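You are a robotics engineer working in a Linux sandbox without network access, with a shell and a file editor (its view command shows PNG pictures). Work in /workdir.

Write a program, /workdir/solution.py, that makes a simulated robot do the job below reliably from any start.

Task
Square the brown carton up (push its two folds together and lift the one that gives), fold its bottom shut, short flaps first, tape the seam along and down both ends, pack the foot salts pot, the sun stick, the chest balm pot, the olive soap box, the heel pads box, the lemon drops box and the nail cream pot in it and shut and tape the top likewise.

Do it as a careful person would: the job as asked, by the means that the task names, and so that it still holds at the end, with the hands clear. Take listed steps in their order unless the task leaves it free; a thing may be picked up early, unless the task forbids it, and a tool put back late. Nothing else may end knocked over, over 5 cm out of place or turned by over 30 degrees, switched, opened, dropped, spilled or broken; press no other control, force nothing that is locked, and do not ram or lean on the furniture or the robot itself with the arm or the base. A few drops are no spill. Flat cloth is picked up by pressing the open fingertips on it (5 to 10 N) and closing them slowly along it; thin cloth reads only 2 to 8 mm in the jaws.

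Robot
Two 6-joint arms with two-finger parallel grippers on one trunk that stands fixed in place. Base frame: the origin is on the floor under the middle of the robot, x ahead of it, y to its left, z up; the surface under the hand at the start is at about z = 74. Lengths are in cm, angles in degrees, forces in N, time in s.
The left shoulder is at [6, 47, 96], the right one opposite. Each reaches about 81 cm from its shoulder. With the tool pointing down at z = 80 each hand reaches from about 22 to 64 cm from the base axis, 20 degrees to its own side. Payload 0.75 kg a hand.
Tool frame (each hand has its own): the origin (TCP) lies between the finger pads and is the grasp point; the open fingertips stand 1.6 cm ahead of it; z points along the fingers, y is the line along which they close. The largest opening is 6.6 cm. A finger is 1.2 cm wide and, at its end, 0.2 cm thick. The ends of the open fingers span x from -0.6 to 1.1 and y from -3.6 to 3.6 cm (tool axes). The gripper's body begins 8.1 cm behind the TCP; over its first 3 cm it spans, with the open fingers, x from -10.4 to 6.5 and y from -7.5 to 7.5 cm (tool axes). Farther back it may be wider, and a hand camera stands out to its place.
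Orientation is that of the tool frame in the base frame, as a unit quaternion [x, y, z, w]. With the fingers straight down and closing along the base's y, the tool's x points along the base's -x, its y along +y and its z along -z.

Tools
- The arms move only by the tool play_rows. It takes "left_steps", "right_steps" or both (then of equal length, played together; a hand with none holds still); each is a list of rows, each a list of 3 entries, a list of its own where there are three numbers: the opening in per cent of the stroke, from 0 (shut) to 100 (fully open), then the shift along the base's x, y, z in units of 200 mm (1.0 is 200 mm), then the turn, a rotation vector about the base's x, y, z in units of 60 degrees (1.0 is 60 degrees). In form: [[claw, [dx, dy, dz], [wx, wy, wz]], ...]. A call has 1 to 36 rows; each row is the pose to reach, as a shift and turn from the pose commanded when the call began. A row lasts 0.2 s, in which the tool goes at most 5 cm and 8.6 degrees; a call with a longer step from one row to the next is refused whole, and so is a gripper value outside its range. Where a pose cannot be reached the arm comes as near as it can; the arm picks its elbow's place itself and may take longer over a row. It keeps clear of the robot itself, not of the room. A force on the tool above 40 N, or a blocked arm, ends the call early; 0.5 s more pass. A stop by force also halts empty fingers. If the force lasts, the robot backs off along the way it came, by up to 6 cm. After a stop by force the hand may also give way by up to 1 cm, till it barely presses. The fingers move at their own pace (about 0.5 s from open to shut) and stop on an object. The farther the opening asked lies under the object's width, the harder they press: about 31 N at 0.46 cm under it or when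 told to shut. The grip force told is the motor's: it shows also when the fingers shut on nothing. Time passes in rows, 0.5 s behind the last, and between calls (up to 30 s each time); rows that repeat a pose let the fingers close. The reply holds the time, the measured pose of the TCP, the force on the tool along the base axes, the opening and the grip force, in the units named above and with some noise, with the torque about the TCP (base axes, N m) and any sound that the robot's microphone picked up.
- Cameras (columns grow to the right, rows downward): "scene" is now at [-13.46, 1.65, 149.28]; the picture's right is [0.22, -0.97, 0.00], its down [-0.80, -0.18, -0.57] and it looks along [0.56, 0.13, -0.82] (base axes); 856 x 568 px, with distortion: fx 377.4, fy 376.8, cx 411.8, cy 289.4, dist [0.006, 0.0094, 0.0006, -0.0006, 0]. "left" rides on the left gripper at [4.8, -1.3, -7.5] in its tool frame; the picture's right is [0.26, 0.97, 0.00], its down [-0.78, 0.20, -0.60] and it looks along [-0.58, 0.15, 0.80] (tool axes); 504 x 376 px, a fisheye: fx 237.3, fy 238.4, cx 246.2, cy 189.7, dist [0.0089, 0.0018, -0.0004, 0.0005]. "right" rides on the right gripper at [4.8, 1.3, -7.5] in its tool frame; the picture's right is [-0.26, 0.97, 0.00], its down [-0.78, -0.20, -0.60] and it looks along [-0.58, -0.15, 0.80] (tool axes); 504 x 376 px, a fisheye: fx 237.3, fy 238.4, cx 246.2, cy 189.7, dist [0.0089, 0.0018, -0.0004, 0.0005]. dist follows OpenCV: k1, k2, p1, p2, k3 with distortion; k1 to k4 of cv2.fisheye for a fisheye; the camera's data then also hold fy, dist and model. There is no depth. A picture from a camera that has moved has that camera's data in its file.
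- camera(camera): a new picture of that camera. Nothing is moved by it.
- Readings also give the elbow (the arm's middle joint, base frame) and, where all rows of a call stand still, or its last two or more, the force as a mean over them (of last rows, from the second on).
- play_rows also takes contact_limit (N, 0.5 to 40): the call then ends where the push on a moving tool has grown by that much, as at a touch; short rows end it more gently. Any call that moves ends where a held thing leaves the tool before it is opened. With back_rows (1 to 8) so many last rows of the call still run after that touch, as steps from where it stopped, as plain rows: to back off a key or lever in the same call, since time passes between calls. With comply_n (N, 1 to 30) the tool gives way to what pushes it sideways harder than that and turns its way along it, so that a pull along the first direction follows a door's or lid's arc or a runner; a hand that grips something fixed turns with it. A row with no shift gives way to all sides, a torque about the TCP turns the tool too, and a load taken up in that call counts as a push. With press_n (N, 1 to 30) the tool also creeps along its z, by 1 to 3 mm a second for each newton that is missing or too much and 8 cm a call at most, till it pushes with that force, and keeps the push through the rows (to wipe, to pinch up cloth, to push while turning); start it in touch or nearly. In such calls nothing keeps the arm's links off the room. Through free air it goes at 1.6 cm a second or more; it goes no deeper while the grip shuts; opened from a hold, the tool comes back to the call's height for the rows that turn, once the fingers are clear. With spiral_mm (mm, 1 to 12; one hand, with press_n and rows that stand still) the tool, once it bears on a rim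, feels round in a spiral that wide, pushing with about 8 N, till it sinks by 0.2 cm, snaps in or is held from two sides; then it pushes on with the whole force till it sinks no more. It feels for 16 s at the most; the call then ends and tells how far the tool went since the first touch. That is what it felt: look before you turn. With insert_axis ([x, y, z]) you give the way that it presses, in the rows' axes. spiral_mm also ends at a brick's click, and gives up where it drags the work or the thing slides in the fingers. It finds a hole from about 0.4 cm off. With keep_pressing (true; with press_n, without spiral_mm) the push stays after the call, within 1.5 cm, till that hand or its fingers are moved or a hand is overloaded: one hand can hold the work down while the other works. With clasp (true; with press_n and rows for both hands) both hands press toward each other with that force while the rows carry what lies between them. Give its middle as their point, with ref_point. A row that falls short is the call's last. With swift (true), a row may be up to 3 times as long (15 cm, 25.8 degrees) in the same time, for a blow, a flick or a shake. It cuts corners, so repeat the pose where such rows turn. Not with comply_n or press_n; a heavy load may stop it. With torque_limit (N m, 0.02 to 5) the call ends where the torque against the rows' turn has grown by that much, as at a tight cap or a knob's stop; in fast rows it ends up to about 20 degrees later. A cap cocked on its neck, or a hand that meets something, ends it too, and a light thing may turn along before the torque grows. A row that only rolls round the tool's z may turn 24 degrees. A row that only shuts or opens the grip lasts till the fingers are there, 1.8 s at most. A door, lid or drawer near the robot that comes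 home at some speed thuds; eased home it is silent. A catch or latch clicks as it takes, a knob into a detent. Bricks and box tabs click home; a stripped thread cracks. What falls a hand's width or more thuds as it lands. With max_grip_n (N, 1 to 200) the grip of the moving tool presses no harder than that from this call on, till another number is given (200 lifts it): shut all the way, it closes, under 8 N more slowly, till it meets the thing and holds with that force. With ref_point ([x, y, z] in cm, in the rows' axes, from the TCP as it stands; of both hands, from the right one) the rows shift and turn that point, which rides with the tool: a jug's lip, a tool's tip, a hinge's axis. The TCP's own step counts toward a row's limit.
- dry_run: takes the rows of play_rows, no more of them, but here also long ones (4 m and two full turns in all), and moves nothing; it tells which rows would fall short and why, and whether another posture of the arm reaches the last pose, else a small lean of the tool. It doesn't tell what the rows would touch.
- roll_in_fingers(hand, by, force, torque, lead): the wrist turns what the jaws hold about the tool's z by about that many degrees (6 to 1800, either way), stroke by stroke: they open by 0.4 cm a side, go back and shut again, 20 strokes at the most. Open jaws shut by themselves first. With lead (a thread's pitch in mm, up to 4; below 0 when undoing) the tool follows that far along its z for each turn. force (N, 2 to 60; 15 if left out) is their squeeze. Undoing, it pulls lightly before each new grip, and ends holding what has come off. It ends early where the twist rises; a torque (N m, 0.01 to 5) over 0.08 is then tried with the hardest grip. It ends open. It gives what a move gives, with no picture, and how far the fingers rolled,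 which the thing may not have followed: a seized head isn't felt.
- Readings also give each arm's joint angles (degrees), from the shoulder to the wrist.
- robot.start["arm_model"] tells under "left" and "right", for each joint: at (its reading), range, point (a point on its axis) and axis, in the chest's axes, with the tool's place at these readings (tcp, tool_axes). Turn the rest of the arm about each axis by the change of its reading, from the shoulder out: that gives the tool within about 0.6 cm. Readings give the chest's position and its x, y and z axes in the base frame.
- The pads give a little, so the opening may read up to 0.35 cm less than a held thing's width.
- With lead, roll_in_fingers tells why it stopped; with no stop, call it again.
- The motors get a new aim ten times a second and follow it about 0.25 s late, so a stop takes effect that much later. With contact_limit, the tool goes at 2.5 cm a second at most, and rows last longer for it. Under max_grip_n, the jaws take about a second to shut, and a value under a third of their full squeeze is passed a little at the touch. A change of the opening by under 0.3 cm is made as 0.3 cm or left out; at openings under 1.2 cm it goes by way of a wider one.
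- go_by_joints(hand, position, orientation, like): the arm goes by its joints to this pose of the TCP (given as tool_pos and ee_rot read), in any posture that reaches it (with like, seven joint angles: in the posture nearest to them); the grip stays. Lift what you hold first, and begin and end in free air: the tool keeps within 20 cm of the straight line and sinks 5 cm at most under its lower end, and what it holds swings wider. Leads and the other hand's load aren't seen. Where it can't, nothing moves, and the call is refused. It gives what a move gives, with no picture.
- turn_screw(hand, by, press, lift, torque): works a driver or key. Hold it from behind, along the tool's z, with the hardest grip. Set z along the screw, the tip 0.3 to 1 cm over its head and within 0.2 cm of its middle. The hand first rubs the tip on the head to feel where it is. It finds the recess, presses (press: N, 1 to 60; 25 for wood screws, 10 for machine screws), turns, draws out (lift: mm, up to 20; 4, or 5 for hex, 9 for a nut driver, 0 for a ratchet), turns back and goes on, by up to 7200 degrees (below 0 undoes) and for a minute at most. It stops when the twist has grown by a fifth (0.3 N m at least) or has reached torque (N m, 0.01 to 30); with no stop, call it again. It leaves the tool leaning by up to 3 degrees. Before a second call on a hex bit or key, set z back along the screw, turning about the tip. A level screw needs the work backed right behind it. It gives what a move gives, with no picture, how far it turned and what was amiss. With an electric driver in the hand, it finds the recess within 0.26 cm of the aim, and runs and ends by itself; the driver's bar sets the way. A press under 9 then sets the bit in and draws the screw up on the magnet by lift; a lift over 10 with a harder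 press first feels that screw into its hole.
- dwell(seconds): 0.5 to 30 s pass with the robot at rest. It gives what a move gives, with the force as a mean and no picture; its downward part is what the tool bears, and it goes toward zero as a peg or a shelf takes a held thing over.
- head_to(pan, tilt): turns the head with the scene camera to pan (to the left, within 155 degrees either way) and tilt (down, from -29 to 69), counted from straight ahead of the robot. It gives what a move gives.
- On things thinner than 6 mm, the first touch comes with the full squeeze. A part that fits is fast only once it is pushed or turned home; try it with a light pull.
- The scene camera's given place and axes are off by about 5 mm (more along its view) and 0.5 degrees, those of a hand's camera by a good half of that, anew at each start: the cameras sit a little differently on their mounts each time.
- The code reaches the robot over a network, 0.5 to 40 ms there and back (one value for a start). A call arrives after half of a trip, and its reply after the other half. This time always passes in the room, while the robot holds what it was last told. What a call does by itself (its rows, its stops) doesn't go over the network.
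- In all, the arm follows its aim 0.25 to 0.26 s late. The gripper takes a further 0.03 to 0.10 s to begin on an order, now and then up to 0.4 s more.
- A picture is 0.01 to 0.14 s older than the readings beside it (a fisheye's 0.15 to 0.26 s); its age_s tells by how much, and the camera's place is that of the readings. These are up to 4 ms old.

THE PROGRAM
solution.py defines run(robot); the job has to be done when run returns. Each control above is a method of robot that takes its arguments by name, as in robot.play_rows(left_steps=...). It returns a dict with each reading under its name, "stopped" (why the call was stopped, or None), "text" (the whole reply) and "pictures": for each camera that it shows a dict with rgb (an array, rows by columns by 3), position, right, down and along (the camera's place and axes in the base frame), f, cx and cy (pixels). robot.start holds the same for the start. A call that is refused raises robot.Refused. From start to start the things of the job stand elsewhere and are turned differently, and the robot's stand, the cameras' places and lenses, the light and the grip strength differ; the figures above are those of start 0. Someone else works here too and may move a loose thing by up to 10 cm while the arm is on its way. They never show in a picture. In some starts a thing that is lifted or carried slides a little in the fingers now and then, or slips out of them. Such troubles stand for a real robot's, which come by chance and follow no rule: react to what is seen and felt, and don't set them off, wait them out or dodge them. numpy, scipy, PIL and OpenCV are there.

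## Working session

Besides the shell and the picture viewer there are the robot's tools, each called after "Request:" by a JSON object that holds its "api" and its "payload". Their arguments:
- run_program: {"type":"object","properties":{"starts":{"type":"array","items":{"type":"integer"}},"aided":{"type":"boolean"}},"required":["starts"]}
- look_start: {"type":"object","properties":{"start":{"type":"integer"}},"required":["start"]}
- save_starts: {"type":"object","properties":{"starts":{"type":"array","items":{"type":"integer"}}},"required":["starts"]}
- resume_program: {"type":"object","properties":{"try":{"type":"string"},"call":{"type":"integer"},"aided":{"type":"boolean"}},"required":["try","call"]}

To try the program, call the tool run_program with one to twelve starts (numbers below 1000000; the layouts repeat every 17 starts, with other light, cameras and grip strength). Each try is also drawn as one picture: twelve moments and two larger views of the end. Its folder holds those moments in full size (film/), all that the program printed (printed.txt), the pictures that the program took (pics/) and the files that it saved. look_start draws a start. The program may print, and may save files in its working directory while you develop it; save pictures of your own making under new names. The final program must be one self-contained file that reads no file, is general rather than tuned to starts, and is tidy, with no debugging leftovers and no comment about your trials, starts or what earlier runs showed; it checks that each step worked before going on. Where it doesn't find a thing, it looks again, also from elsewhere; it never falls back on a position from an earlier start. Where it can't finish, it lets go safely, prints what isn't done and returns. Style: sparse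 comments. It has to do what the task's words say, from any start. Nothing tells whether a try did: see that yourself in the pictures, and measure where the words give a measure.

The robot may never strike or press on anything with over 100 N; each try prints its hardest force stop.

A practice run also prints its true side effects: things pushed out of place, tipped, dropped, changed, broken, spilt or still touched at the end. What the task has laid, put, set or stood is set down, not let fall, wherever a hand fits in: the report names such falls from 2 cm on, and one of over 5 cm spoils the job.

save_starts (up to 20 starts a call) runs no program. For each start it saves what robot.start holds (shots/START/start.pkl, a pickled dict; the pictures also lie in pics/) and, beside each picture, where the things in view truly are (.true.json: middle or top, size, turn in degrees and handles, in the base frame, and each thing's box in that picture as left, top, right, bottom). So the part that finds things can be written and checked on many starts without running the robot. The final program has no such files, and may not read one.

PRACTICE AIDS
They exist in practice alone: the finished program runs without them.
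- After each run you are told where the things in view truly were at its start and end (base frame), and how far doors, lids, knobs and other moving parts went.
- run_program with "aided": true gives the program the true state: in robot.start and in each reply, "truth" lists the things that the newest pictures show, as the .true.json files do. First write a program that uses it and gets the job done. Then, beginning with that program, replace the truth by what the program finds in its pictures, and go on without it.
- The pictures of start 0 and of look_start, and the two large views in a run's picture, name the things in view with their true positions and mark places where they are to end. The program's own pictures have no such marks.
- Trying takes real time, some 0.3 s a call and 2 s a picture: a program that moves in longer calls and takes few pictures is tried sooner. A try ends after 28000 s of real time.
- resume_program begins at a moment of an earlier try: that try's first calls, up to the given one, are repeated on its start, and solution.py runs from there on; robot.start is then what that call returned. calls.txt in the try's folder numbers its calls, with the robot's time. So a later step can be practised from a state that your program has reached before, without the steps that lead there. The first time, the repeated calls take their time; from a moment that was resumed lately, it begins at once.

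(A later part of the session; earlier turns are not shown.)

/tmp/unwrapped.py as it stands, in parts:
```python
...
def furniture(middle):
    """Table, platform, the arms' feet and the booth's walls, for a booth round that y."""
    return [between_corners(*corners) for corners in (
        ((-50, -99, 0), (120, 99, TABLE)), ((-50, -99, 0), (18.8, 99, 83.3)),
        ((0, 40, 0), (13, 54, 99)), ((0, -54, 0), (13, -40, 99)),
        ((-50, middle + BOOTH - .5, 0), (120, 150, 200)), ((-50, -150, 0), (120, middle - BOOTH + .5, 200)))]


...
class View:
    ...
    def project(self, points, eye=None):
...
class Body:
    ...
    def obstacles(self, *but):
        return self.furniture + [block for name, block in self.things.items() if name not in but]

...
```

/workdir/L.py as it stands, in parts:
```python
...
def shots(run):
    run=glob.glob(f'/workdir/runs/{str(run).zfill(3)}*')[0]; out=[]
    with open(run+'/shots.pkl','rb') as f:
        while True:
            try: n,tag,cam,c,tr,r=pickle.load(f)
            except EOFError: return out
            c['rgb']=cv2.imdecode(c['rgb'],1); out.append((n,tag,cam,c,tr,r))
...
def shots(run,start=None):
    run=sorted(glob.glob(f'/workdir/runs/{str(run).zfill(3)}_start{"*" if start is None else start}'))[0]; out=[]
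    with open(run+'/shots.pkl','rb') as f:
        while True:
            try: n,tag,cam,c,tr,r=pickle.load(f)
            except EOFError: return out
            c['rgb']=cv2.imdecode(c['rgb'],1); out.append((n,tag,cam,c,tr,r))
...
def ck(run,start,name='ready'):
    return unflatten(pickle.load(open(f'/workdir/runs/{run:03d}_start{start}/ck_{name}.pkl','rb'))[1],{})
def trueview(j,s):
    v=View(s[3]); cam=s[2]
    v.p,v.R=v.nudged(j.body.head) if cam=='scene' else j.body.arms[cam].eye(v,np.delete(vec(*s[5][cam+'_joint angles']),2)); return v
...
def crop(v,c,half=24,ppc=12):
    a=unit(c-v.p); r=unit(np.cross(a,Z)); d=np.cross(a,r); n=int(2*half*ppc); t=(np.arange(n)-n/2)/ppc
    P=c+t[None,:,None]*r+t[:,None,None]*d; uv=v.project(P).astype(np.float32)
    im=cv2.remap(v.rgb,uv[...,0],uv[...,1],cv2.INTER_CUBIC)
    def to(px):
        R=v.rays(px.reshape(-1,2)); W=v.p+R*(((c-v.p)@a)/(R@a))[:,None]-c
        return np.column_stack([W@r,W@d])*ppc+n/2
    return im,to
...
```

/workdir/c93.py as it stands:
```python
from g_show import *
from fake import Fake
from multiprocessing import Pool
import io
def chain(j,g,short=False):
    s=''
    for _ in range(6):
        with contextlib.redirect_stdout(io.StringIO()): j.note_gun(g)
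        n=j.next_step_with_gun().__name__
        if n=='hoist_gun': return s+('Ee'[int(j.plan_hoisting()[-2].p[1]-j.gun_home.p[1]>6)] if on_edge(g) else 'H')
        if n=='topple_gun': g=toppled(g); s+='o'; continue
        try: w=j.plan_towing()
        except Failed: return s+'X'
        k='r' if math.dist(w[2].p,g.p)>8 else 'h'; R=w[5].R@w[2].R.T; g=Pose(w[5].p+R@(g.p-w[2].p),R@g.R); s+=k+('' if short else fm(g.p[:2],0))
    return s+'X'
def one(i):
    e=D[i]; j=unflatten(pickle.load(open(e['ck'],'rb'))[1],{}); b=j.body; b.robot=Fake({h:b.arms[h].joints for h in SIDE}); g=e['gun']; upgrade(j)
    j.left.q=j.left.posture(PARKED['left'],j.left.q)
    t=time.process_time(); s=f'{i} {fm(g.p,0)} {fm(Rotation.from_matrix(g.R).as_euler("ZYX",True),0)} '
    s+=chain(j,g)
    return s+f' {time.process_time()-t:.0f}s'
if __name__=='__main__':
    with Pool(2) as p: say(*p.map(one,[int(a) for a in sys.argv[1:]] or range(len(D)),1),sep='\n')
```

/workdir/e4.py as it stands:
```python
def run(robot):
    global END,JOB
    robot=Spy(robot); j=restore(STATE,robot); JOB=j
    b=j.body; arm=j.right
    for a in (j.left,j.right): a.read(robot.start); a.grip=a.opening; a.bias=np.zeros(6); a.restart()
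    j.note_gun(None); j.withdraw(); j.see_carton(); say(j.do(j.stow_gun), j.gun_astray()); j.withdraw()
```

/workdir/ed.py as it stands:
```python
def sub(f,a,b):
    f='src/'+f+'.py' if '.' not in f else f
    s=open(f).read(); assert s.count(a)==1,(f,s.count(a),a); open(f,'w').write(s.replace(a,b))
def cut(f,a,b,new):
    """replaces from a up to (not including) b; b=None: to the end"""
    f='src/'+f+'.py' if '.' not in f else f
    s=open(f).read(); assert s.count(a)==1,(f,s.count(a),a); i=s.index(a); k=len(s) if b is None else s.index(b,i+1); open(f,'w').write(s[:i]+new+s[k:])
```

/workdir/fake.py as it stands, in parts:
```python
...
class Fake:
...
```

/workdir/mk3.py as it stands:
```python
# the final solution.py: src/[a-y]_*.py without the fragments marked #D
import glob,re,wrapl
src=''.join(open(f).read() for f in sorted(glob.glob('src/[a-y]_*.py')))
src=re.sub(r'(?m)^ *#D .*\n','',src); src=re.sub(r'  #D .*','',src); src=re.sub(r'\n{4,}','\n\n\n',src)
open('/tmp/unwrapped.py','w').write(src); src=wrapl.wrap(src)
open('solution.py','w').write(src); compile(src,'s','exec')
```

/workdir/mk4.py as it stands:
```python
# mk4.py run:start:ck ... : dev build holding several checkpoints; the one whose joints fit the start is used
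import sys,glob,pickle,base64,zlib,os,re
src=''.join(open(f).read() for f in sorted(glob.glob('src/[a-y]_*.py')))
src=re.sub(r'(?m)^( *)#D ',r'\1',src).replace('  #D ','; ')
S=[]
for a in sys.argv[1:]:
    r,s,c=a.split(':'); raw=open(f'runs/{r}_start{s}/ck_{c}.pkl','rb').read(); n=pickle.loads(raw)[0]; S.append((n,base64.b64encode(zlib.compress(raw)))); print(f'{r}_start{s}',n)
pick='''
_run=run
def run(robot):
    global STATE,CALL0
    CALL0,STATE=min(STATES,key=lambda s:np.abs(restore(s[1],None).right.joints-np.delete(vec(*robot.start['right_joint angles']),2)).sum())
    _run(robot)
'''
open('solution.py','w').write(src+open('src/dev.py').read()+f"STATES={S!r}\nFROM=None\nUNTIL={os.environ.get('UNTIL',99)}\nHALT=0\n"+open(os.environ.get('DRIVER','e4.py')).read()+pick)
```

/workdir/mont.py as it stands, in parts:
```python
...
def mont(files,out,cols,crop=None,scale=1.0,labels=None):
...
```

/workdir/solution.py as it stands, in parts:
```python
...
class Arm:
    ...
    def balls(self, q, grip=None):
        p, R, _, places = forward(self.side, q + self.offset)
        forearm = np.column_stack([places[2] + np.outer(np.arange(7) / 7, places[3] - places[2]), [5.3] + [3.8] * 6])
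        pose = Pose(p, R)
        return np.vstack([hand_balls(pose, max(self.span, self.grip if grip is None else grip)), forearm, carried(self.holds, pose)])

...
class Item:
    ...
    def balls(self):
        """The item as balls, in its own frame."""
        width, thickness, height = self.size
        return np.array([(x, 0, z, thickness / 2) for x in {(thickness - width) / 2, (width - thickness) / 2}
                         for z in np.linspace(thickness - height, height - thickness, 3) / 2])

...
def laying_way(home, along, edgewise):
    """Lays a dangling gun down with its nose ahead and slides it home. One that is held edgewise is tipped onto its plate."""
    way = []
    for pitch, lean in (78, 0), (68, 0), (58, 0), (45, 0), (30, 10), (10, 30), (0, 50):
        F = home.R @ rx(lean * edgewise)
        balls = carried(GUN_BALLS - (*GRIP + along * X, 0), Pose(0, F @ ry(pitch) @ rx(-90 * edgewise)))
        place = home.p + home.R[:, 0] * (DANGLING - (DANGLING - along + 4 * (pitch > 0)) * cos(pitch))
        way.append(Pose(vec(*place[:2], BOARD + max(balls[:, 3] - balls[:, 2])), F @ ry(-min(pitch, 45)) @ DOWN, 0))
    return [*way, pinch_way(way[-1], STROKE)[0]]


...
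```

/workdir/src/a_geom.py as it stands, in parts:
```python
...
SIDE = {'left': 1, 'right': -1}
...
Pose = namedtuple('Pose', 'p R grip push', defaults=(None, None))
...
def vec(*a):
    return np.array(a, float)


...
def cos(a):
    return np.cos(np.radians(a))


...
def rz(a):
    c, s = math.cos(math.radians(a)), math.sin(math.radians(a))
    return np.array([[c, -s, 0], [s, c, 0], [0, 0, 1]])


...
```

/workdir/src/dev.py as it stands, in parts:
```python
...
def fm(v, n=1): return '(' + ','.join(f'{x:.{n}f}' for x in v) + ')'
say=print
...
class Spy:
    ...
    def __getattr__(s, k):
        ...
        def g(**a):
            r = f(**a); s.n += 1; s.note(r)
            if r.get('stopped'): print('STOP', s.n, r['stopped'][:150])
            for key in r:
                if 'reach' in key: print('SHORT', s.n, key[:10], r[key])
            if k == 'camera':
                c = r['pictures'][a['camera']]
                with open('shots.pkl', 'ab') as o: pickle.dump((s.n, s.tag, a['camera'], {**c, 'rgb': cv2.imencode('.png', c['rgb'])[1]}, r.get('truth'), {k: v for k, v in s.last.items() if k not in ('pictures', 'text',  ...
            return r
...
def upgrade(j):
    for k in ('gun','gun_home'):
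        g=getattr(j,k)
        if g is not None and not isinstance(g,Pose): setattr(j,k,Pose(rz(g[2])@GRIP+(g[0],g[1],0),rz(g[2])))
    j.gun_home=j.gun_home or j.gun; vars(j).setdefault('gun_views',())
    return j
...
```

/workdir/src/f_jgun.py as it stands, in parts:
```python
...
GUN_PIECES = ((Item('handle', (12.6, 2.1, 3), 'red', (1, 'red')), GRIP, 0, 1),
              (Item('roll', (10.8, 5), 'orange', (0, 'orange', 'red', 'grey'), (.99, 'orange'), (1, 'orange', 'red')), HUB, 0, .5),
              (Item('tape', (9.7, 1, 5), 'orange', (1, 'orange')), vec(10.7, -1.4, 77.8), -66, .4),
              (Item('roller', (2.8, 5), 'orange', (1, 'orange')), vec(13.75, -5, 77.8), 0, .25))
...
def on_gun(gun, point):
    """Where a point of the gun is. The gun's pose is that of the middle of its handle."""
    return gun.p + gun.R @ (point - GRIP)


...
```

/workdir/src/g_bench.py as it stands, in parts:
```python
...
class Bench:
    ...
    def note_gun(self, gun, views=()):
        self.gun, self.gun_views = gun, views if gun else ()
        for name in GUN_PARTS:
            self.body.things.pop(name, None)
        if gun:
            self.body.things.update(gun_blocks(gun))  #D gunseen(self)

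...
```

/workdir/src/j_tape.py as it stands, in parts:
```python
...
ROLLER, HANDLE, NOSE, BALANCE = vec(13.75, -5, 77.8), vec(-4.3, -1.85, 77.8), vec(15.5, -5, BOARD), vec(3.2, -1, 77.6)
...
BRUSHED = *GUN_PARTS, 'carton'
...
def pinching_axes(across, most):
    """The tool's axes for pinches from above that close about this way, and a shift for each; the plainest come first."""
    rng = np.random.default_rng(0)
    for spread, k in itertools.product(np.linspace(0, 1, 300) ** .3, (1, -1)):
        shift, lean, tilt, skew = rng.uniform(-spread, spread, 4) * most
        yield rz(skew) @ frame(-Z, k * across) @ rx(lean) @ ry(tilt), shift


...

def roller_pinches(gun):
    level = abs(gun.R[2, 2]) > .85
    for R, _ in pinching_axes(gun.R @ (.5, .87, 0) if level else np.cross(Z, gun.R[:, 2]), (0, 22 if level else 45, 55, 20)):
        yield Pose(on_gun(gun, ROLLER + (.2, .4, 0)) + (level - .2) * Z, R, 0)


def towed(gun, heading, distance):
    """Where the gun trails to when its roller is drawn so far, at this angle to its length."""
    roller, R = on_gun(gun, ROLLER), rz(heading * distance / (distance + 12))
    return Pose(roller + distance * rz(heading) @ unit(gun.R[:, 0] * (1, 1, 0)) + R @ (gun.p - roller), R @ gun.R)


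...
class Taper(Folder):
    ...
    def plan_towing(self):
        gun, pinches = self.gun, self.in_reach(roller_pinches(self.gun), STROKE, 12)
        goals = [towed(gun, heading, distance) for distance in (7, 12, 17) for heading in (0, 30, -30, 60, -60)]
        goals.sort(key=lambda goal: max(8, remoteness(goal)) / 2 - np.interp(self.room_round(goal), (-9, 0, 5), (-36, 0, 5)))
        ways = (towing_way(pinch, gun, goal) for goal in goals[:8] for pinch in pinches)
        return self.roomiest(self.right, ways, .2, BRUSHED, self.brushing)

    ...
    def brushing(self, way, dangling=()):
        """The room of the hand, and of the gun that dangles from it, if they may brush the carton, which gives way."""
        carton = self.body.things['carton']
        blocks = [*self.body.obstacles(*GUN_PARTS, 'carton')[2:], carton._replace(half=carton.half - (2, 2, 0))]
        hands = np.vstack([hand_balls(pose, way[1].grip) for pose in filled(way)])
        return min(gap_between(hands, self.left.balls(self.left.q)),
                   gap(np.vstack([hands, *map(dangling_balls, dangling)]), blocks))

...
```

View /workdir/v/a.png

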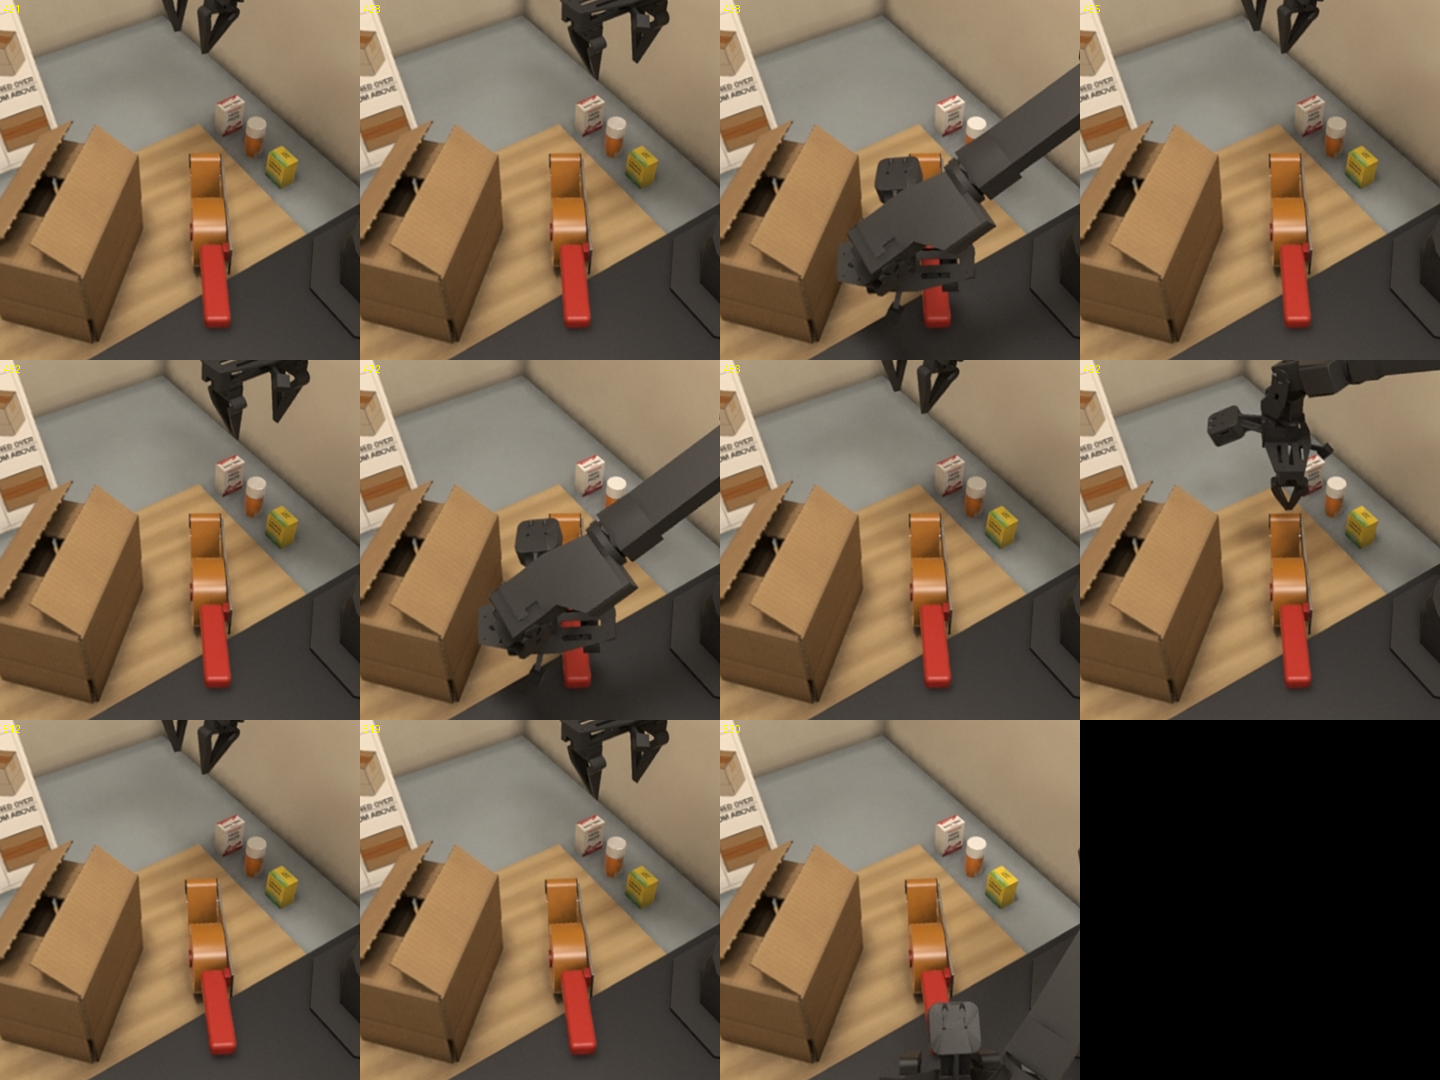

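```bash
cd /workdir && sed -i "s/            if r.get('stopped'): print('STOP', s.n, r\['stopped'\]\[:150\])/&\n            if globals().get('TRACE') and 'time_s' in r: print('T', s.n, r['right_tool_pos'], r['right_opening'], r['right_ft_force'], r.get('heard'))/" src/dev.py && sed -i '1i TRACE=1' e4.py && cat > c95.py <<'E'
from L import *
j=upgrade(ck(151,1,'g406')); S=shots(153,1); ims=[]
g=Pose(vec(17.4,-25.8,84.8),Rotation.from_euler('ZYX',(-33,7,-91),True).as_matrix())
for s in S:
    if s[0] in (465,468,493):
        v=trueview(j,s); im,to=crop(v,on_gun(g,ROLLER),10,25); im=im.copy()
        for piece,m,yaw,_ in GUN_PIECES:
            px=to(v.project(on_gun(g,m)+piece.corners@(g.R@rz(yaw)).T))
            if np.abs(px).max()<3000: cv2.polylines(im,[cv2.convexHull(px.astype(np.int32))],True,(0,255,0),1)
        ims.append(Image.fromarray(im))
mont(ims,'v/a.png',3)
from fake import Fake
j.body.robot=Fake({h:j.body.arms[h].joints for h in SIDE}); j.note_gun(g)
for p in j.plan_towing(): say(fm(p.p),fm(p.R[:,2]),fm(p.R[:,1]))
E
python c95.py
```

```text
logger gunseen AttributeError("'Fake' object has no attribute 'T'")
(36.8,-38.3,92.5) (0.0,0.0,-1.0) (-0.8,0.5,0.0)
(36.8,-38.3,84.5) (0.0,0.0,-1.0) (-0.8,0.5,0.0)
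(36.8,-38.3,84.5) (0.0,0.0,-1.0) (-0.8,0.5,0.0)
(36.8,-38.3,87.0) (0.0,0.0,-1.0) (-0.8,0.5,0.0)
(53.8,-39.2,87.0) (-0.0,0.0,-1.0) (-1.0,0.3,-0.0)
(53.8,-39.2,84.5) (-0.0,0.0,-1.0) (-1.0,0.3,-0.0)
(53.8,-39.2,94.5) (-0.0,0.0,-1.0) (-1.0,0.3,-0.0)
```

View /workdir/v/a.png

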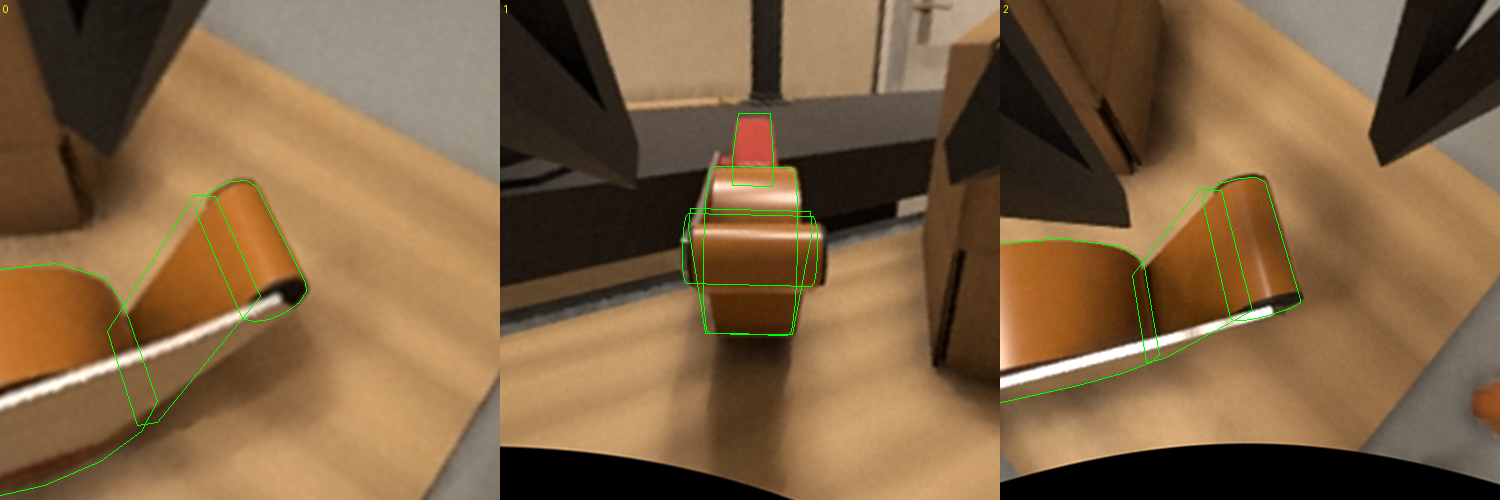

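```bash
cd /workdir && python - <<'E'
from ed import *
cut('j_tape',"def roller_pinches","def towed(","""def roller_pinches(gun):
    \"\"\"Poses that pinch the roller square to the tape, or past the plate where that is uppermost.\"\"\"
    across = gun.R @ ((.5, .87, 0) if gun.R[2, 2] < -.5 else (.91, .41, 0))
    for R, _ in pinching_axes(across, (0, 50, 55, 20)):
        if abs(R[:, 1] @ across) > cos(20):
            yield Pose(on_gun(gun, ROLLER) + (1.3 * abs(gun.R[2, 2]) - .6) * Z, R, 0)


""")
cut('j_tape',"        carton = self.body.things['carton']\n        blocks = [","        hands = np","""        carton, platform = self.body.things['carton'], self.body.furniture[2]
        blocks = [carton._replace(half=carton.half - (2, 2, 0)), platform._replace(half=platform.half + (1.2, 0, 2)),
                  *self.body.obstacles(*BRUSHED)[3:]]
""")
E
python c93.py | paste - - - | cut -c1-170; python mk4.py 151:0:g433 151:1:g406 151:3:g434 150:5:g471 151:8:g434
```

```text
0 (26,-31,78) (-24,-0,-0) H 0s	1 (26,-31,78) (-28,-0,-0) H 0s	2 (49,-43,91) (-70,49,-90) E 0s
3 (37,-22,92) (-62,49,-90) E 0s	4 (24,-23,80) (-26,-13,-90) e 2s	5 (24,-16,77) (-53,-24,-90) r(34,-30)oH 0s
6 (24,-34,78) (-20,-0,-0) H 0s	7 (26,-17,77) (-33,-24,-90) e 5s	8 (72,-48,77) (174,-24,-90) r(55,-46)oH 0s
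9 (71,-61,76) (170,-4,-179) r(55,-58)H 4s	10 (22,-21,77) (-25,-27,-90) r(35,-30)oH 0s	11 (21,-22,78) (-71,-0,-0) r(27,-35)H 0s
12 (22,-21,77) (-25,-27,-90) r(35,-30)oH 0s	13 (22,-23,78) (-69,-0,-0) r(28,-37)H 0s	14 (29,-26,78) (-68,-0,-0) H 0s
15 (19,-24,84) (-40,7,-90) r(32,-34)e 13s	16 (72,-46,77) (141,-21,-90) r(60,-41)e 9s	17 (55,-14,78) (-124,-21,-90) e 6s
18 (34,-38,78) (1,-0,-0) H 0s	19 (38,-29,92) (-55,49,-90) E 0s	20 (24,-36,78) (-17,-0,-0) H 0s
21 (35,-38,78) (1,-0,-0) H 0s	22 (58,-28,77) (-166,-24,-90) E 0s	23 (57,-25,78) (-177,-21,-53) E 0s
24 (29,-35,78) (-21,-0,-0) H 0s	25 (41,-48,78) (1,-0,-0) H 0s	26 (76,-37,77) (167,-21,-90) r(60,-36)E 0s
27 (72,-52,77) (136,-21,-90) r(59,-43)E 0s	28 (81,-45,77) (116,-0,-0) X 0s	29 (17,-26,85) (-32,7,-90) r(31,-33)e 13s
30 (18,-26,84) (-31,7,-90) r(32,-32)e 13s	31 (19,-26,85) (-15,20,-160) r(32,-32)H 0s	32 (54,-18,77) (-132,-24,-90) e 7s
33 (49,-14,78) (-148,-0,-0) r(40,-20)r(38,-27)H 3s	34 (50,-15,78) (-156,-0,-0) H 1s	35 (27,-44,77) (1,-4,-179) H 0s
36 (75,-48,77) (136,-21,-90) r(62,-39)e 8s	37 (79,-45,78) (126,-19,-60) X 0s	38 (54,-16,78) (-137,-21,-90) e 13s
39 (76,-33,77) (178,-21,-90) r(60,-35)E 4s	40 (75,-32,76) (146,-4,1) r(69,-30)H 2s	41 (75,-30,76) (153,-5,-2) r(69,-29)H 1s
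42 (76,-26,77) (138,-0,-0) r(71,-21)r(59,-9)H 2s	43 (74,-29,77) (129,-0,-0) r(74,-24)r(63,-18)H 2s	44 (73,-31,77) (126,-0,-0) H 1s
151_start0 433
151_start1 406
151_start3 434
150_start5 471
151_start8 434
```

Request:
{"api": "resume_program", "payload": {"try": "151_start1", "call": 406, "aided": true}}

```text
start 1: the program ran to its end; ended at 804 s after 85 calls; force stops 0; side effects: none; picture: runs/154_start1/film.png
truly, at the start (base frame, cm): foot salts pot middle [54.0, 7.9, 78.6], turned 25.0 degrees; brown carton inside top [33.0, 6.0, 82.7], turned -90.0 degrees; sun stick middle [52.0, -22.6, 78.8], turned -163.0 degrees; chest balm pot middle [62.3, 28.5, 76.1], turned -100.0 degrees; olive soap box middle [37.2, 33.1, 78.6], turned 13.0 degrees; heel pads box middle [65.8, -28.4, 77.5], turned 111.0 degrees; lemon drops box middle [29.6, -23.6, 77.9], turned 28.0 degrees; nail cream pot middle [40.5, 25.3, 77.4], turned 8.0 degrees; brown carton back bottom flap middle [28.6, -9.0, 76.0], turned to 0.0 degrees (shut 90.0, open 0.0); brown carton back wall middle [37.5, -9.0, 76.0], turned to 178.0 degrees (shut 90.0, open 0.0); brown carton left bottom flap middle [29.0, 9.5, 75.7], turned to 0.0 degrees (shut 90.0, open 0.0); brown carton left wall middle [37.5, 9.5, 75.7], turned to 2.0 degrees (shut 90.0, open 0.0); brown carton front bottom flap middle [28.6, 6.0, 75.1], turned to 0.0 degrees (shut 90.0, open 0.0); packing board middle [37.5, -1.5, 74.4], turned -90.0 degrees; brown carton back top flap middle [46.4, -9.0, 76.0], turned to 0.0 degrees (shut 90.0, open 0.0); brown carton left top flap middle [46.0, 9.5, 75.7], turned to 0.0 degrees (shut 90.0, open 0.0)
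truly, at the end (base frame, cm): brown carton middle [30.5, -17.6, 87.5], turned -48.0 degrees; foot salts pot middle [43.4, 40.2, 78.6], turned -94.0 degrees; brown carton inside top [36.2, -12.4, 92.0], turned -48.0 degrees; sun stick middle [42.8, -53.3, 77.9], turned 122.0 degrees; chest balm pot middle [50.8, 40.3, 77.0], turned -40.0 degrees; olive soap box middle [26.7, 40.5, 78.6], turned -179.0 degrees; heel pads box middle [50.8, -53.2, 77.5], turned 91.0 degrees; lemon drops box middle [34.6, -53.2, 77.0], turned -179.0 degrees; nail cream pot middle [34.7, 40.5, 77.4], turned 53.0 degrees; brown carton front bottom flap middle [32.7, -15.6, 95.0], turned to 51.8 degrees (shut 90.0, open 0.0); brown carton right bottom flap middle [41.2, -17.9, 92.4], turned to 87.1 degrees (shut 90.0, open 0.0); brown carton right wall middle [43.8, -20.7, 87.5], turned to 89.9 degrees (shut 90.0, open 0.0); red tape gun middle [39.2, -40.5, 77.8], turned -1.0 degrees; brown carton back bottom flap middle [39.7, -9.3, 95.0], turned to 51.8 degrees (shut 90.0, open 0.0); brown carton right top flap middle [43.7, -20.7, 79.1], turned to 0.0 degrees (shut 90.0, open 0.0); brown carton left bottom flap middle [31.2, -7.0, 92.4], turned to 87.1 degrees (shut 90.0, open 0.0)
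truly, parts that move: brown carton back bottom flap turns from 90 (shut) to 0 (open) degrees: 0 at the start, 0 to 51.9 on the way, 51.8 at the end; brown carton back wall turns from 90 (shut) to 0 (open) degrees: 178 at the start, 90.1 to 178 on the way, 90.1 at the end; brown carton left bottom flap turns from 90 (shut) to 0 (open) degrees: 0 at the start, 0 to 87.1 on the way, 87.1 at the end; brown carton left wall turns from 90 (shut) to 0 (open) degrees: 2 at the start, 2 to 89.9 on the way, 89.9 at the end; brown carton front bottom flap turns from 90 (shut) to 0 (open) degrees: 0 at the start, 0 to 51.9 on the way, 51.8 at the end; brown carton back top flap turns from 90 (shut) to 0 (open) degrees: 0 at the start, 0 to 1.4 on the way, 1.3 at the end; brown carton left top flap turns from 90 (shut) to 0 (open) degrees: 0 at the start, 0 to 0 on the way, 0 at the end; brown carton right bottom flap turns from 90 (shut) to 0 (open) degrees: 87.1 at the start, 87.1 to 87.1 on the way, 87.1 at the end
None 0.052155955458012625
```

Request:
{"api": "resume_program", "payload": {"try": "151_start3", "call": 434, "aided": true}}

```text
start 3: the program ran to its end; ended at 878 s after 103 calls; force stops 0; side effects: none; picture: runs/155_start3/film.png
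truly, at the start (base frame, cm): foot salts pot middle [63.8, 16.5, 77.7], turned -75.0 degrees; brown carton inside top [36.1, 1.3, 82.7], turned -88.0 degrees; sun stick middle [45.9, -31.3, 78.8], turned -70.0 degrees; chest balm pot middle [45.6, 22.1, 77.0], turned -33.0 degrees; olive soap box middle [37.2, 29.0, 78.6], turned -160.0 degrees; heel pads box middle [58.2, -21.8, 78.4], turned 118.0 degrees; lemon drops box middle [31.8, -27.7, 77.9], turned 34.0 degrees; nail cream pot middle [31.4, 22.3, 77.4], turned 12.0 degrees; brown carton back bottom flap middle [32.2, -13.8, 76.0], turned to 0.0 degrees (shut 90.0, open 0.0); brown carton back wall middle [41.1, -13.5, 76.0], turned to 178.0 degrees (shut 90.0, open 0.0); packing board middle [40.8, -6.1, 74.4], turned -88.0 degrees; brown carton front bottom flap middle [31.7, 1.2, 75.1], turned to 0.0 degrees (shut 90.0, open 0.0); brown carton back top flap middle [50.0, -13.3, 76.0], turned to 0.0 degrees (shut 90.0, open 0.0); brown carton left bottom flap middle [32.0, 4.7, 75.7], turned to 0.0 degrees (shut 90.0, open 0.0); brown carton left wall middle [40.5, 4.9, 75.7], turned to 2.0 degrees (shut 90.0, open 0.0); brown carton front top flap middle [49.5, 1.7, 75.1], turned to 0.0 degrees (shut 90.0, open 0.0)
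truly, at the end (base frame, cm): brown carton middle [29.8, -18.8, 87.5], turned -46.0 degrees; foot salts pot middle [52.5, 36.3, 78.6], turned -15.0 degrees; brown carton inside top [35.4, -13.5, 92.0], turned -46.0 degrees; sun stick middle [45.9, -57.3, 77.9], turned -160.0 degrees; chest balm pot middle [44.5, 36.1, 77.0], turned 57.0 degrees; olive soap box middle [36.8, 35.7, 78.6], turned 0.0 degrees; heel pads box middle [53.8, -57.4, 77.5], turned -2.0 degrees; lemon drops box middle [37.5, -57.8, 77.0], turned 0.0 degrees; nail cream pot middle [28.4, 35.4, 77.4], turned 132.0 degrees; brown carton right bottom flap middle [40.5, -18.8, 92.2], turned to 89.9 degrees (shut 90.0, open 0.0); brown carton front bottom flap middle [32.6, -16.1, 92.6], turned to 90.2 degrees (shut 90.0, open 0.0); brown carton right wall middle [43.1, -21.6, 87.5], turned to 89.7 degrees (shut 90.0, open 0.0); red tape gun middle [43.7, -45.2, 77.8], turned 1.0 degrees; brown carton back bottom flap middle [38.2, -10.8, 92.6], turned to 90.2 degrees (shut 90.0, open 0.0); brown carton left bottom flap middle [30.3, -8.1, 92.2], turned to 89.9 degrees (shut 90.0, open 0.0); brown carton right top flap middle [43.1, -21.6, 79.1], turned to 0.0 degrees (shut 90.0, open 0.0)
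truly, parts that move: brown carton back bottom flap turns from 90 (shut) to 0 (open) degrees: 0 at the start, -9.7 to 90.3 on the way, 90.2 at the end; brown carton back wall turns from 90 (shut) to 0 (open) degrees: 178 at the start, 45 to 178 on the way, 90.3 at the end; brown carton front bottom flap turns from 90 (shut) to 0 (open) degrees: 0 at the start, -2.3 to 90.3 on the way, 90.2 at the end; brown carton back top flap turns from 90 (shut) to 0 (open) degrees: 0 at the start, -0.7 to 3.6 on the way, 1.5 at the end; brown carton left bottom flap turns from 90 (shut) to 0 (open) degrees: 0 at the start, 0 to 111.7 on the way, 89.9 at the end; brown carton left wall turns from 90 (shut) to 0 (open) degrees: 2 at the start, 2 to 135 on the way, 89.8 at the end; brown carton front top flap turns from 90 (shut) to 0 (open) degrees: 0 at the start, -2.8 to 2.2 on the way, -0.5 at the end; brown carton left top flap turns from 90 (shut) to 0 (open) degrees: 0 at the start, 0 to 0 on the way, -0 at the end
None 0.06456709570823771
```

Request:
{"api": "resume_program", "payload": {"try": "151_start8", "call": 434, "aided": true}}

```text
start 8: the program ran to its end; ended at 872 s after 115 calls; force stops 1, the hardest at 44 N; side effects: none; picture: runs/156_start8/film.png
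truly, at the start (base frame, cm): foot salts pot middle [64.7, 23.3, 77.7], turned 23.0 degrees; brown carton inside top [36.6, 6.1, 82.7], turned -89.0 degrees; sun stick middle [55.3, -23.6, 78.8], turned -44.0 degrees; chest balm pot middle [57.1, 0.1, 77.0], turned -83.0 degrees; olive soap box middle [39.2, 20.6, 78.6], turned -152.0 degrees; heel pads box middle [66.7, -36.7, 77.5], turned 65.0 degrees; lemon drops box middle [29.4, -25.5, 77.9], turned 26.0 degrees; nail cream pot middle [37.3, 30.8, 77.4], turned 126.0 degrees; brown carton left bottom flap middle [32.5, 9.5, 75.7], turned to 0.0 degrees (shut 90.0, open 0.0); brown carton back bottom flap middle [32.5, -9.0, 76.0], turned to 0.0 degrees (shut 90.0, open 0.0); brown carton left wall middle [41.0, 9.7, 75.7], turned to 2.0 degrees (shut 90.0, open 0.0); brown carton front bottom flap middle [32.2, 6.0, 75.1], turned to 0.0 degrees (shut 90.0, open 0.0); brown carton back wall middle [41.3, -8.8, 76.0], turned to 178.0 degrees (shut 90.0, open 0.0); brown carton left top flap middle [49.5, 9.8, 75.7], turned to 0.0 degrees (shut 90.0, open 0.0); packing board middle [41.2, -1.3, 74.4], turned -89.0 degrees; brown carton back top flap middle [50.2, -8.7, 76.0], turned to 0.0 degrees (shut 90.0, open 0.0)
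truly, at the end (base frame, cm): brown carton middle [28.8, -18.4, 87.5], turned -49.0 degrees; foot salts pot middle [51.8, 40.8, 78.6], turned 83.0 degrees; brown carton inside top [34.6, -13.4, 92.0], turned -49.0 degrees; sun stick middle [45.4, -52.8, 77.9], turned -134.0 degrees; chest balm pot middle [43.9, 40.5, 77.0], turned -71.0 degrees; olive soap box middle [35.5, 40.8, 78.6], turned 1.0 degrees; heel pads box middle [52.9, -52.6, 77.5], turned -1.0 degrees; lemon drops box middle [37.4, -52.9, 77.0], turned 0.0 degrees; nail cream pot middle [27.2, 40.5, 77.4], turned -114.0 degrees; brown carton front bottom flap middle [31.1, -16.5, 95.0], turned to 51.8 degrees (shut 90.0, open 0.0); brown carton right bottom flap middle [39.5, -19.0, 92.4], turned to 87.1 degrees (shut 90.0, open 0.0); brown carton right wall middle [42.0, -21.9, 87.5], turned to 89.9 degrees (shut 90.0, open 0.0); red tape gun middle [43.5, -40.1, 77.8], turned 0.0 degrees; brown carton back bottom flap middle [38.2, -10.4, 95.0], turned to 51.8 degrees (shut 90.0, open 0.0); brown carton right top flap middle [41.9, -21.9, 79.1], turned to 0.0 degrees (shut 90.0, open 0.0); brown carton left bottom flap middle [29.8, -7.8, 92.4], turned to 87.1 degrees (shut 90.0, open 0.0)
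truly, parts that move: brown carton left bottom flap turns from 90 (shut) to 0 (open) degrees: 0 at the start, 0 to 112 on the way, 87.1 at the end; brown carton back bottom flap turns from 90 (shut) to 0 (open) degrees: 0 at the start, -1.5 to 90.3 on the way, 51.8 at the end; brown carton left wall turns from 90 (shut) to 0 (open) degrees: 2 at the start, 2 to 134.8 on the way, 89.9 at the end; brown carton front bottom flap turns from 90 (shut) to 0 (open) degrees: 0 at the start, -2.3 to 90.2 on the way, 51.8 at the end; brown carton back wall turns from 90 (shut) to 0 (open) degrees: 178 at the start, 45.2 to 178 on the way, 90.1 at the end; brown carton left top flap turns from 90 (shut) to 0 (open) degrees: 0 at the start, 0 to 0 on the way, -0 at the end; brown carton back top flap turns from 90 (shut) to 0 (open) degrees: 0 at the start, 0 to 4 on the way, 0.7 at the end; brown carton front top flap turns from 90 (shut) to 0 (open) degrees: 0 at the start, -2.4 to 1.2 on the way, 0.8 at the end
STOP 510 stopped in row 20 (right hand): the force on the tool passed its limit at 44 N (the readin
STOP 517 stopped in row 1 (right hand): the force on the tool changed by as much as was asked; the 
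Once more: the tape gun was stopped.
None 0.011923259179246852
```

```bash
cd /workdir && for r in 154_start1 155_start3 156_start8; do echo == $r; grep -E "^[0-9]+ gun |Once|Stopped|^way |STOP|SHORT" runs/$r/log.txt | cut -c1-180; done; grep -E "^T 5(0[7-9]|1[0-8])" runs/156_start8/log.txt; grep -h "^T" runs/15[456]*/log.txt | grep -v None | cut -c1-120
```

```text
== 154_start1
434 gun (17.3,-25.8,84.7) (-32,7,-90) astray 3.59 true [17.2, -25.5, 84.6] [24.9, -30.3, 81.7] -31.0 90
439 gun (17.4,-25.8,84.5) (-32,7,-89) astray 3.56 true [17.2, -25.5, 84.6] [24.9, -30.3, 81.7] -31.0 90
453 gun (30.2,-31.3,78.4) (-17,-21,-91) astray 3.20 true [30.0, -30.9, 78.1] [39.0, -33.5, 79.8] -16.0 90
458 gun (30.1,-31.3,78.3) (-17,-22,-90) astray 3.19 true [30.0, -30.9, 78.1] [39.0, -33.5, 79.8] -16.0 90
way (32.2,-32.4,87.9) (39.7,-35.8,98.2) (50.0,-40.4,100.8) (50.0,-40.4,109.8) (46.2,-37.3,109.8) (42.5,-34.2,109.8) (48.5,-34.2,99.8) (-2.9,1.3,-18.4)
468 gun (30.0,-35.9,77.8) (-1,0,0) astray 1.38 true [29.9, -35.5, 77.8] [39.2, -33.7, 77.8] 0.0 0
473 gun (29.9,-35.9,77.8) (-1,0,0) astray 1.36 true [29.9, -35.5, 77.8] [39.2, -33.7, 77.8] 0.0 0
way (33.1,-36.4,87.5) (42.1,-37.7,97.6) (54.4,-39.5,100.1) (54.4,-39.5,109.1) (48.5,-41.4,109.1) (42.6,-43.2,109.1) (48.6,-43.2,99.8) (0.0,0.0,-1.1)
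483 gun (29.8,-42.4,77.8) (-3,0,0) astray 0.05 true [29.8, -42.0, 77.8] [39.2, -40.5, 77.8] -1.0 0
== 155_start3
491 gun (53.2,-17.1,78.8) (-138,-20,-94) astray 5.56 true [54.1, -16.2, 78.1] [47.3, -22.6, 79.8] -137.0 90
497 gun (53.6,-16.1,78.2) (-136,-21,-93) astray 5.53 true [54.1, -16.2, 78.1] [47.3, -22.6, 79.8] -137.0 90
503 gun (53.7,-16.3,78.3) (-136,-21,-92) astray 5.52 true [54.1, -16.2, 78.1] [47.3, -22.6, 79.8] -137.0 90
way (54.2,-15.7,88.7) (50.6,-18.4,99.8) (45.8,-22.0,102.5) (45.8,-22.0,111.5) (46.6,-29.7,111.5) (47.3,-37.3,111.5) (53.3,-37.3,101.5) (10.8,-9.4,-126.6)
513 gun (34.6,-38.0,77.8) (-8,0,0) astray 1.46 true [34.4, -38.2, 77.8] [43.9, -37.6, 77.8] -6.0 0
519 gun (34.6,-38.1,77.8) (-7,0,0) astray 1.46 true [34.4, -38.2, 77.8] [43.9, -37.6, 77.8] -6.0 0
way (37.0,-38.9,87.5) (43.6,-41.2,97.6) (52.5,-44.3,100.1) (52.5,-44.3,109.1) (50.2,-45.3,109.1) (47.8,-46.3,109.1) (53.8,-46.3,99.8) (0.0,0.0,-7.2)
529 gun (34.6,-46.9,77.8) (0,0,0) astray 0.06 true [34.4, -47.0, 77.8] [43.7, -45.2, 77.8] 1.0 0
== 156_start8
462 gun (75.7,-32.3,76.9) (143,0,0) astray 5.22 true [75.2, -31.9, 76.5] [66.4, -28.2, 77.2] 146.0 4
466 gun (75.9,-32.4,76.9) (143,0,0) astray 5.23 true [75.2, -31.9, 76.5] [66.4, -28.2, 77.2] 146.0 4
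492 gun (68.8,-30.8,77.8) (126,0,0) astray 4.71 true [67.5, -31.5, 76.6] [60.9, -24.7, 77.5] 124.0 8
498 gun (67.5,-31.5,77.8) (121,0,0) astray 4.60 true [67.5, -31.5, 76.6] [60.9, -24.7, 77.5] 124.0 8
504 gun (67.5,-31.5,77.8) (121,0,0) astray 4.60 true [67.5, -31.5, 76.6] [60.9, -24.7, 77.5] 124.0 8
way (67.2,-32.4,88.0) (65.0,-32.4,98.4) (62.0,-32.4,101.0) (62.0,-32.4,105.0) (55.0,-37.1,105.0) (48.1,-41.9,105.0) (54.1,-41.9,100.7) (-24.2,0.5,121.3)
STOP 510 stopped in row 20 (right hand): the force on the tool passed its limit at 44 N (the readings are from after the stop); the commanded pose is now the m
STOP 517 stopped in row 1 (right hand): the force on the tool changed by as much as was asked; the commanded pose now lies on the row's line, as far along as t
Once more: the tape gun was stopped.
541 gun (35.2,-41.9,77.8) (0,0,0) astray 0.01 true [34.2, -41.8, 77.8] [43.5, -40.1, 77.8] 0.0 0
T 507 [56.15, -36.27, 103.55] 2.18 [17.7, 3.9, -0.6] None
T 508 [47.6, -42.21, 103.72] 2.18 [14.9, 1.0, -0.4] None
T 509 [36.33, -42.57, 91.17] 2.18 [3.1, 0.5, -0.8] None
T 510 [33.19, -41.96, 78.37] 2.16 [6.6, 0.5, -3.7] None
T 511 [33.19, -41.96, 78.38] 2.16 [5.4, 1.3, -4.1] None
T 512 [33.18, -41.96, 78.38] 2.16 [5.6, 1.8, -3.3] None
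T 513 [33.17, -41.96, 78.38] 2.16 [5.7, 1.2, -4.2] None
T 514 [33.15, -41.96, 78.38] 2.16 [5.5, 1.4, -3.9] None
T 515 [33.15, -41.96, 78.38] 2.16 [3.9, 1.3, -3.2] None
T 516 [33.15, -41.96, 78.38] 2.16 [4.3, 1.1, -3.5] None
T 517 [33.12, -41.92, 78.4] 2.16 [-1.6, -0.8, 0.8] None
T 518 [33.17, -41.96, 78.4] 6.61 [3.7, 0.7, -0.6] None
```

```bash
cd /workdir && python - <<'E'
from ed import *
sub('j_tape',"BOARD + max(balls[:, 3] - balls[:, 2]))","BOARD + .6 * (pitch < 20) + max(balls[:, 3] - balls[:, 2]))")
E
python mk3.py && python unused.py && wc -l solution.py && cp solution.py old/solution_157.py && cp -r src old/src_157
```

```text
unused local gun_likeness score 1124
unused local gun_likeness score 1126
unused def run 2786
[(100, 273), (110, 119), (120, 5), (130, 0), (140, 0), (150, 0)]
2794 solution.py
```

Request:
{"api": "run_program", "payload": {"starts": [59,60]}}

```text
start 59: the program ran to its end; ended at 1285 s after 788 calls; force stops 0; side effects: none; picture: runs/157_start59/film.png
truly, at the start (base frame, cm): foot salts pot middle [64.7, 23.3, 77.7], turned 23.0 degrees; brown carton inside top [36.6, 6.1, 82.7], turned -89.0 degrees; sun stick middle [55.3, -23.6, 78.8], turned -44.0 degrees; chest balm pot middle [57.1, 0.1, 77.0], turned -83.0 degrees; olive soap box middle [39.2, 20.6, 78.6], turned -152.0 degrees; heel pads box middle [66.7, -36.7, 77.5], turned 65.0 degrees; lemon drops box middle [29.4, -25.5, 77.9], turned 26.0 degrees; nail cream pot middle [37.3, 30.8, 77.4], turned 126.0 degrees; brown carton back bottom flap middle [32.5, -9.0, 76.0], turned to 0.0 degrees (shut 90.0, open 0.0); brown carton back wall middle [41.3, -8.8, 76.0], turned to 178.0 degrees (shut 90.0, open 0.0); packing board middle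 [41.2, -1.3, 74.4], turned -89.0 degrees; brown carton back top flap middle [50.2, -8.7, 76.0], turned to 0.0 degrees (shut 90.0, open 0.0); brown carton front bottom flap middle [32.2, 6.0, 75.1], turned to 0.0 degrees (shut 90.0, open 0.0); brown carton left bottom flap middle [32.5, 9.5, 75.7], turned to 0.0 degrees (shut 90.0, open 0.0); brown carton left wall middle [41.0, 9.7, 75.7], turned to 2.0 degrees (shut 90.0, open 0.0); brown carton left top flap middle [49.5, 9.8, 75.7], turned to 0.0 degrees (shut 90.0, open 0.0)
truly, at the end (base frame, cm): brown carton middle [47.0, -6.6, 80.1], turned -46.0 degrees; red tape gun middle [41.9, -40.4, 77.8], turned 0.0 degrees; brown carton back top flap middle [38.7, -14.7, 85.2], turned to 90.2 degrees (shut 90.0, open 0.0); brown carton back wall middle [36.0, -17.3, 80.1], turned to 90.0 degrees (shut 90.0, open 0.0); brown carton front top flap middle [44.3, -9.3, 85.2], turned to 90.2 degrees (shut 90.0, open 0.0); brown carton left top flap middle [36.4, -6.7, 84.8], turned to 89.9 degrees (shut 90.0, open 0.0)
truly, parts that move: brown carton back bottom flap turns from 90 (shut) to 0 (open) degrees: 0 at the start, -9.7 to 90.3 on the way, 90.1 at the end; brown carton back wall turns from 90 (shut) to 0 (open) degrees: 178 at the start, 45 to 178 on the way, 90 at the end; brown carton back top flap turns from 90 (shut) to 0 (open) degrees: 0 at the start, -98.7 to 90.3 on the way, 90.2 at the end; brown carton front bottom flap turns from 90 (shut) to 0 (open) degrees: 0 at the start, -2.3 to 90.3 on the way, 90 at the end; brown carton left bottom flap turns from 90 (shut) to 0 (open) degrees: 0 at the start, 0 to 111.9 on the way, 89.8 at the end; brown carton left wall turns from 90 (shut) to 0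 (open) degrees: 2 at the start, 2 to 95.5 on the way, 90 at the end; brown carton left top flap turns from 90 (shut) to 0 (open) degrees: 0 at the start, 0 to 101.7 on the way, 89.9 at the end; brown carton front top flap turns from 90 (shut) to 0 (open) degrees: 0 at the start, -91.1 to 90.4 on the way, 90.2 at the end
The carton is packed, shut and taped.

start 60: the program ran to its end; ended at 1378 s after 827 calls; force stops 0; side effects: none; picture: runs/157_start60/film.png
truly, at the start (base frame, cm): foot salts pot middle [65.2, 18.2, 76.2], turned -88.0 degrees; brown carton inside top [37.9, 2.1, 82.7], turned -89.0 degrees; sun stick middle [66.9, -30.4, 75.8], turned -87.0 degrees; chest balm pot middle [59.3, 0.0, 77.0], turned -126.0 degrees; olive soap box middle [35.3, 18.3, 78.6], turned 94.0 degrees; heel pads box middle [48.5, -30.9, 78.4], turned -76.0 degrees; lemon drops box middle [40.1, -29.5, 77.9], turned -6.0 degrees; nail cream pot middle [30.6, 30.1, 77.4], turned -136.0 degrees; brown carton back bottom flap middle [33.7, -13.0, 76.0], turned to 0.0 degrees (shut 90.0, open 0.0); brown carton back wall middle [42.6, -12.8, 76.0], turned to 178.0 degrees (shut 90.0, open 0.0); brown carton left bottom flap middle [33.9, 5.5, 75.7], turned to 0.0 degrees (shut 90.0, open 0.0); brown carton left wall middle [42.3, 5.7, 75.7], turned to 2.0 degrees (shut 90.0, open 0.0); brown carton front bottom flap middle [33.5, 2.0, 75.1], turned to 0.0 degrees (shut 90.0, open 0.0); packing board middle [42.5, -5.3, 74.4], turned -89.0 degrees; brown carton back top flap middle [51.5, -12.7, 76.0], turned to 0.0 degrees (shut 90.0, open 0.0); brown carton left top flap middle [50.8, 5.8, 75.7], turned to 0.0 degrees (shut 90.0, open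 0.0)
truly, at the end (base frame, cm): brown carton middle [47.0, -5.4, 80.1], turned -44.0 degrees; red tape gun middle [43.6, -44.3, 77.8], turned 0.0 degrees; brown carton back top flap middle [39.2, -13.9, 85.2], turned to 90.2 degrees (shut 90.0, open 0.0); brown carton back wall middle [36.6, -16.7, 80.1], turned to 91.0 degrees (shut 90.0, open 0.0); brown carton right top flap middle [47.1, -16.2, 84.8], turned to 89.9 degrees (shut 90.0, open 0.0); brown carton front top flap middle [44.4, -8.2, 85.2], turned to 90.2 degrees (shut 90.0, open 0.0); brown carton left top flap middle [36.5, -5.9, 84.8], turned to 89.9 degrees (shut 90.0, open 0.0)
truly, parts that move: brown carton back bottom flap turns from 90 (shut) to 0 (open) degrees: 0 at the start, -8.6 to 90.3 on the way, 90 at the end; brown carton back wall turns from 90 (shut) to 0 (open) degrees: 178 at the start, 45 to 178 on the way, 91 at the end; brown carton left bottom flap turns from 90 (shut) to 0 (open) degrees: 0 at the start, 0 to 111.5 on the way, 89.8 at the end; brown carton left wall turns from 90 (shut) to 0 (open) degrees: 2 at the start, 2 to 96.2 on the way, 89 at the end; brown carton front bottom flap turns from 90 (shut) to 0 (open) degrees: 0 at the start, -2.5 to 90.3 on the way, 90 at the end; brown carton back top flap turns from 90 (shut) to 0 (open) degrees: 0 at the start, -100.3 to 90.3 on the way, 90.2 at the end; brown carton left top flap turns from 90 (shut) to 0 (open) degrees: 0 at the start, 0 to 101.8 on the way, 89.9 at the end; brown carton front top flap turns from 90 (shut) to 0 (open) degrees: 0 at the start, -90.1 to 90.3 on the way, 90.2 at the end
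Once more: the lemon drops box is not where it was.
The carton is packed, shut and taped.
```

```bash
cd /workdir && python fin.py 157
```

```text
(no output)
```

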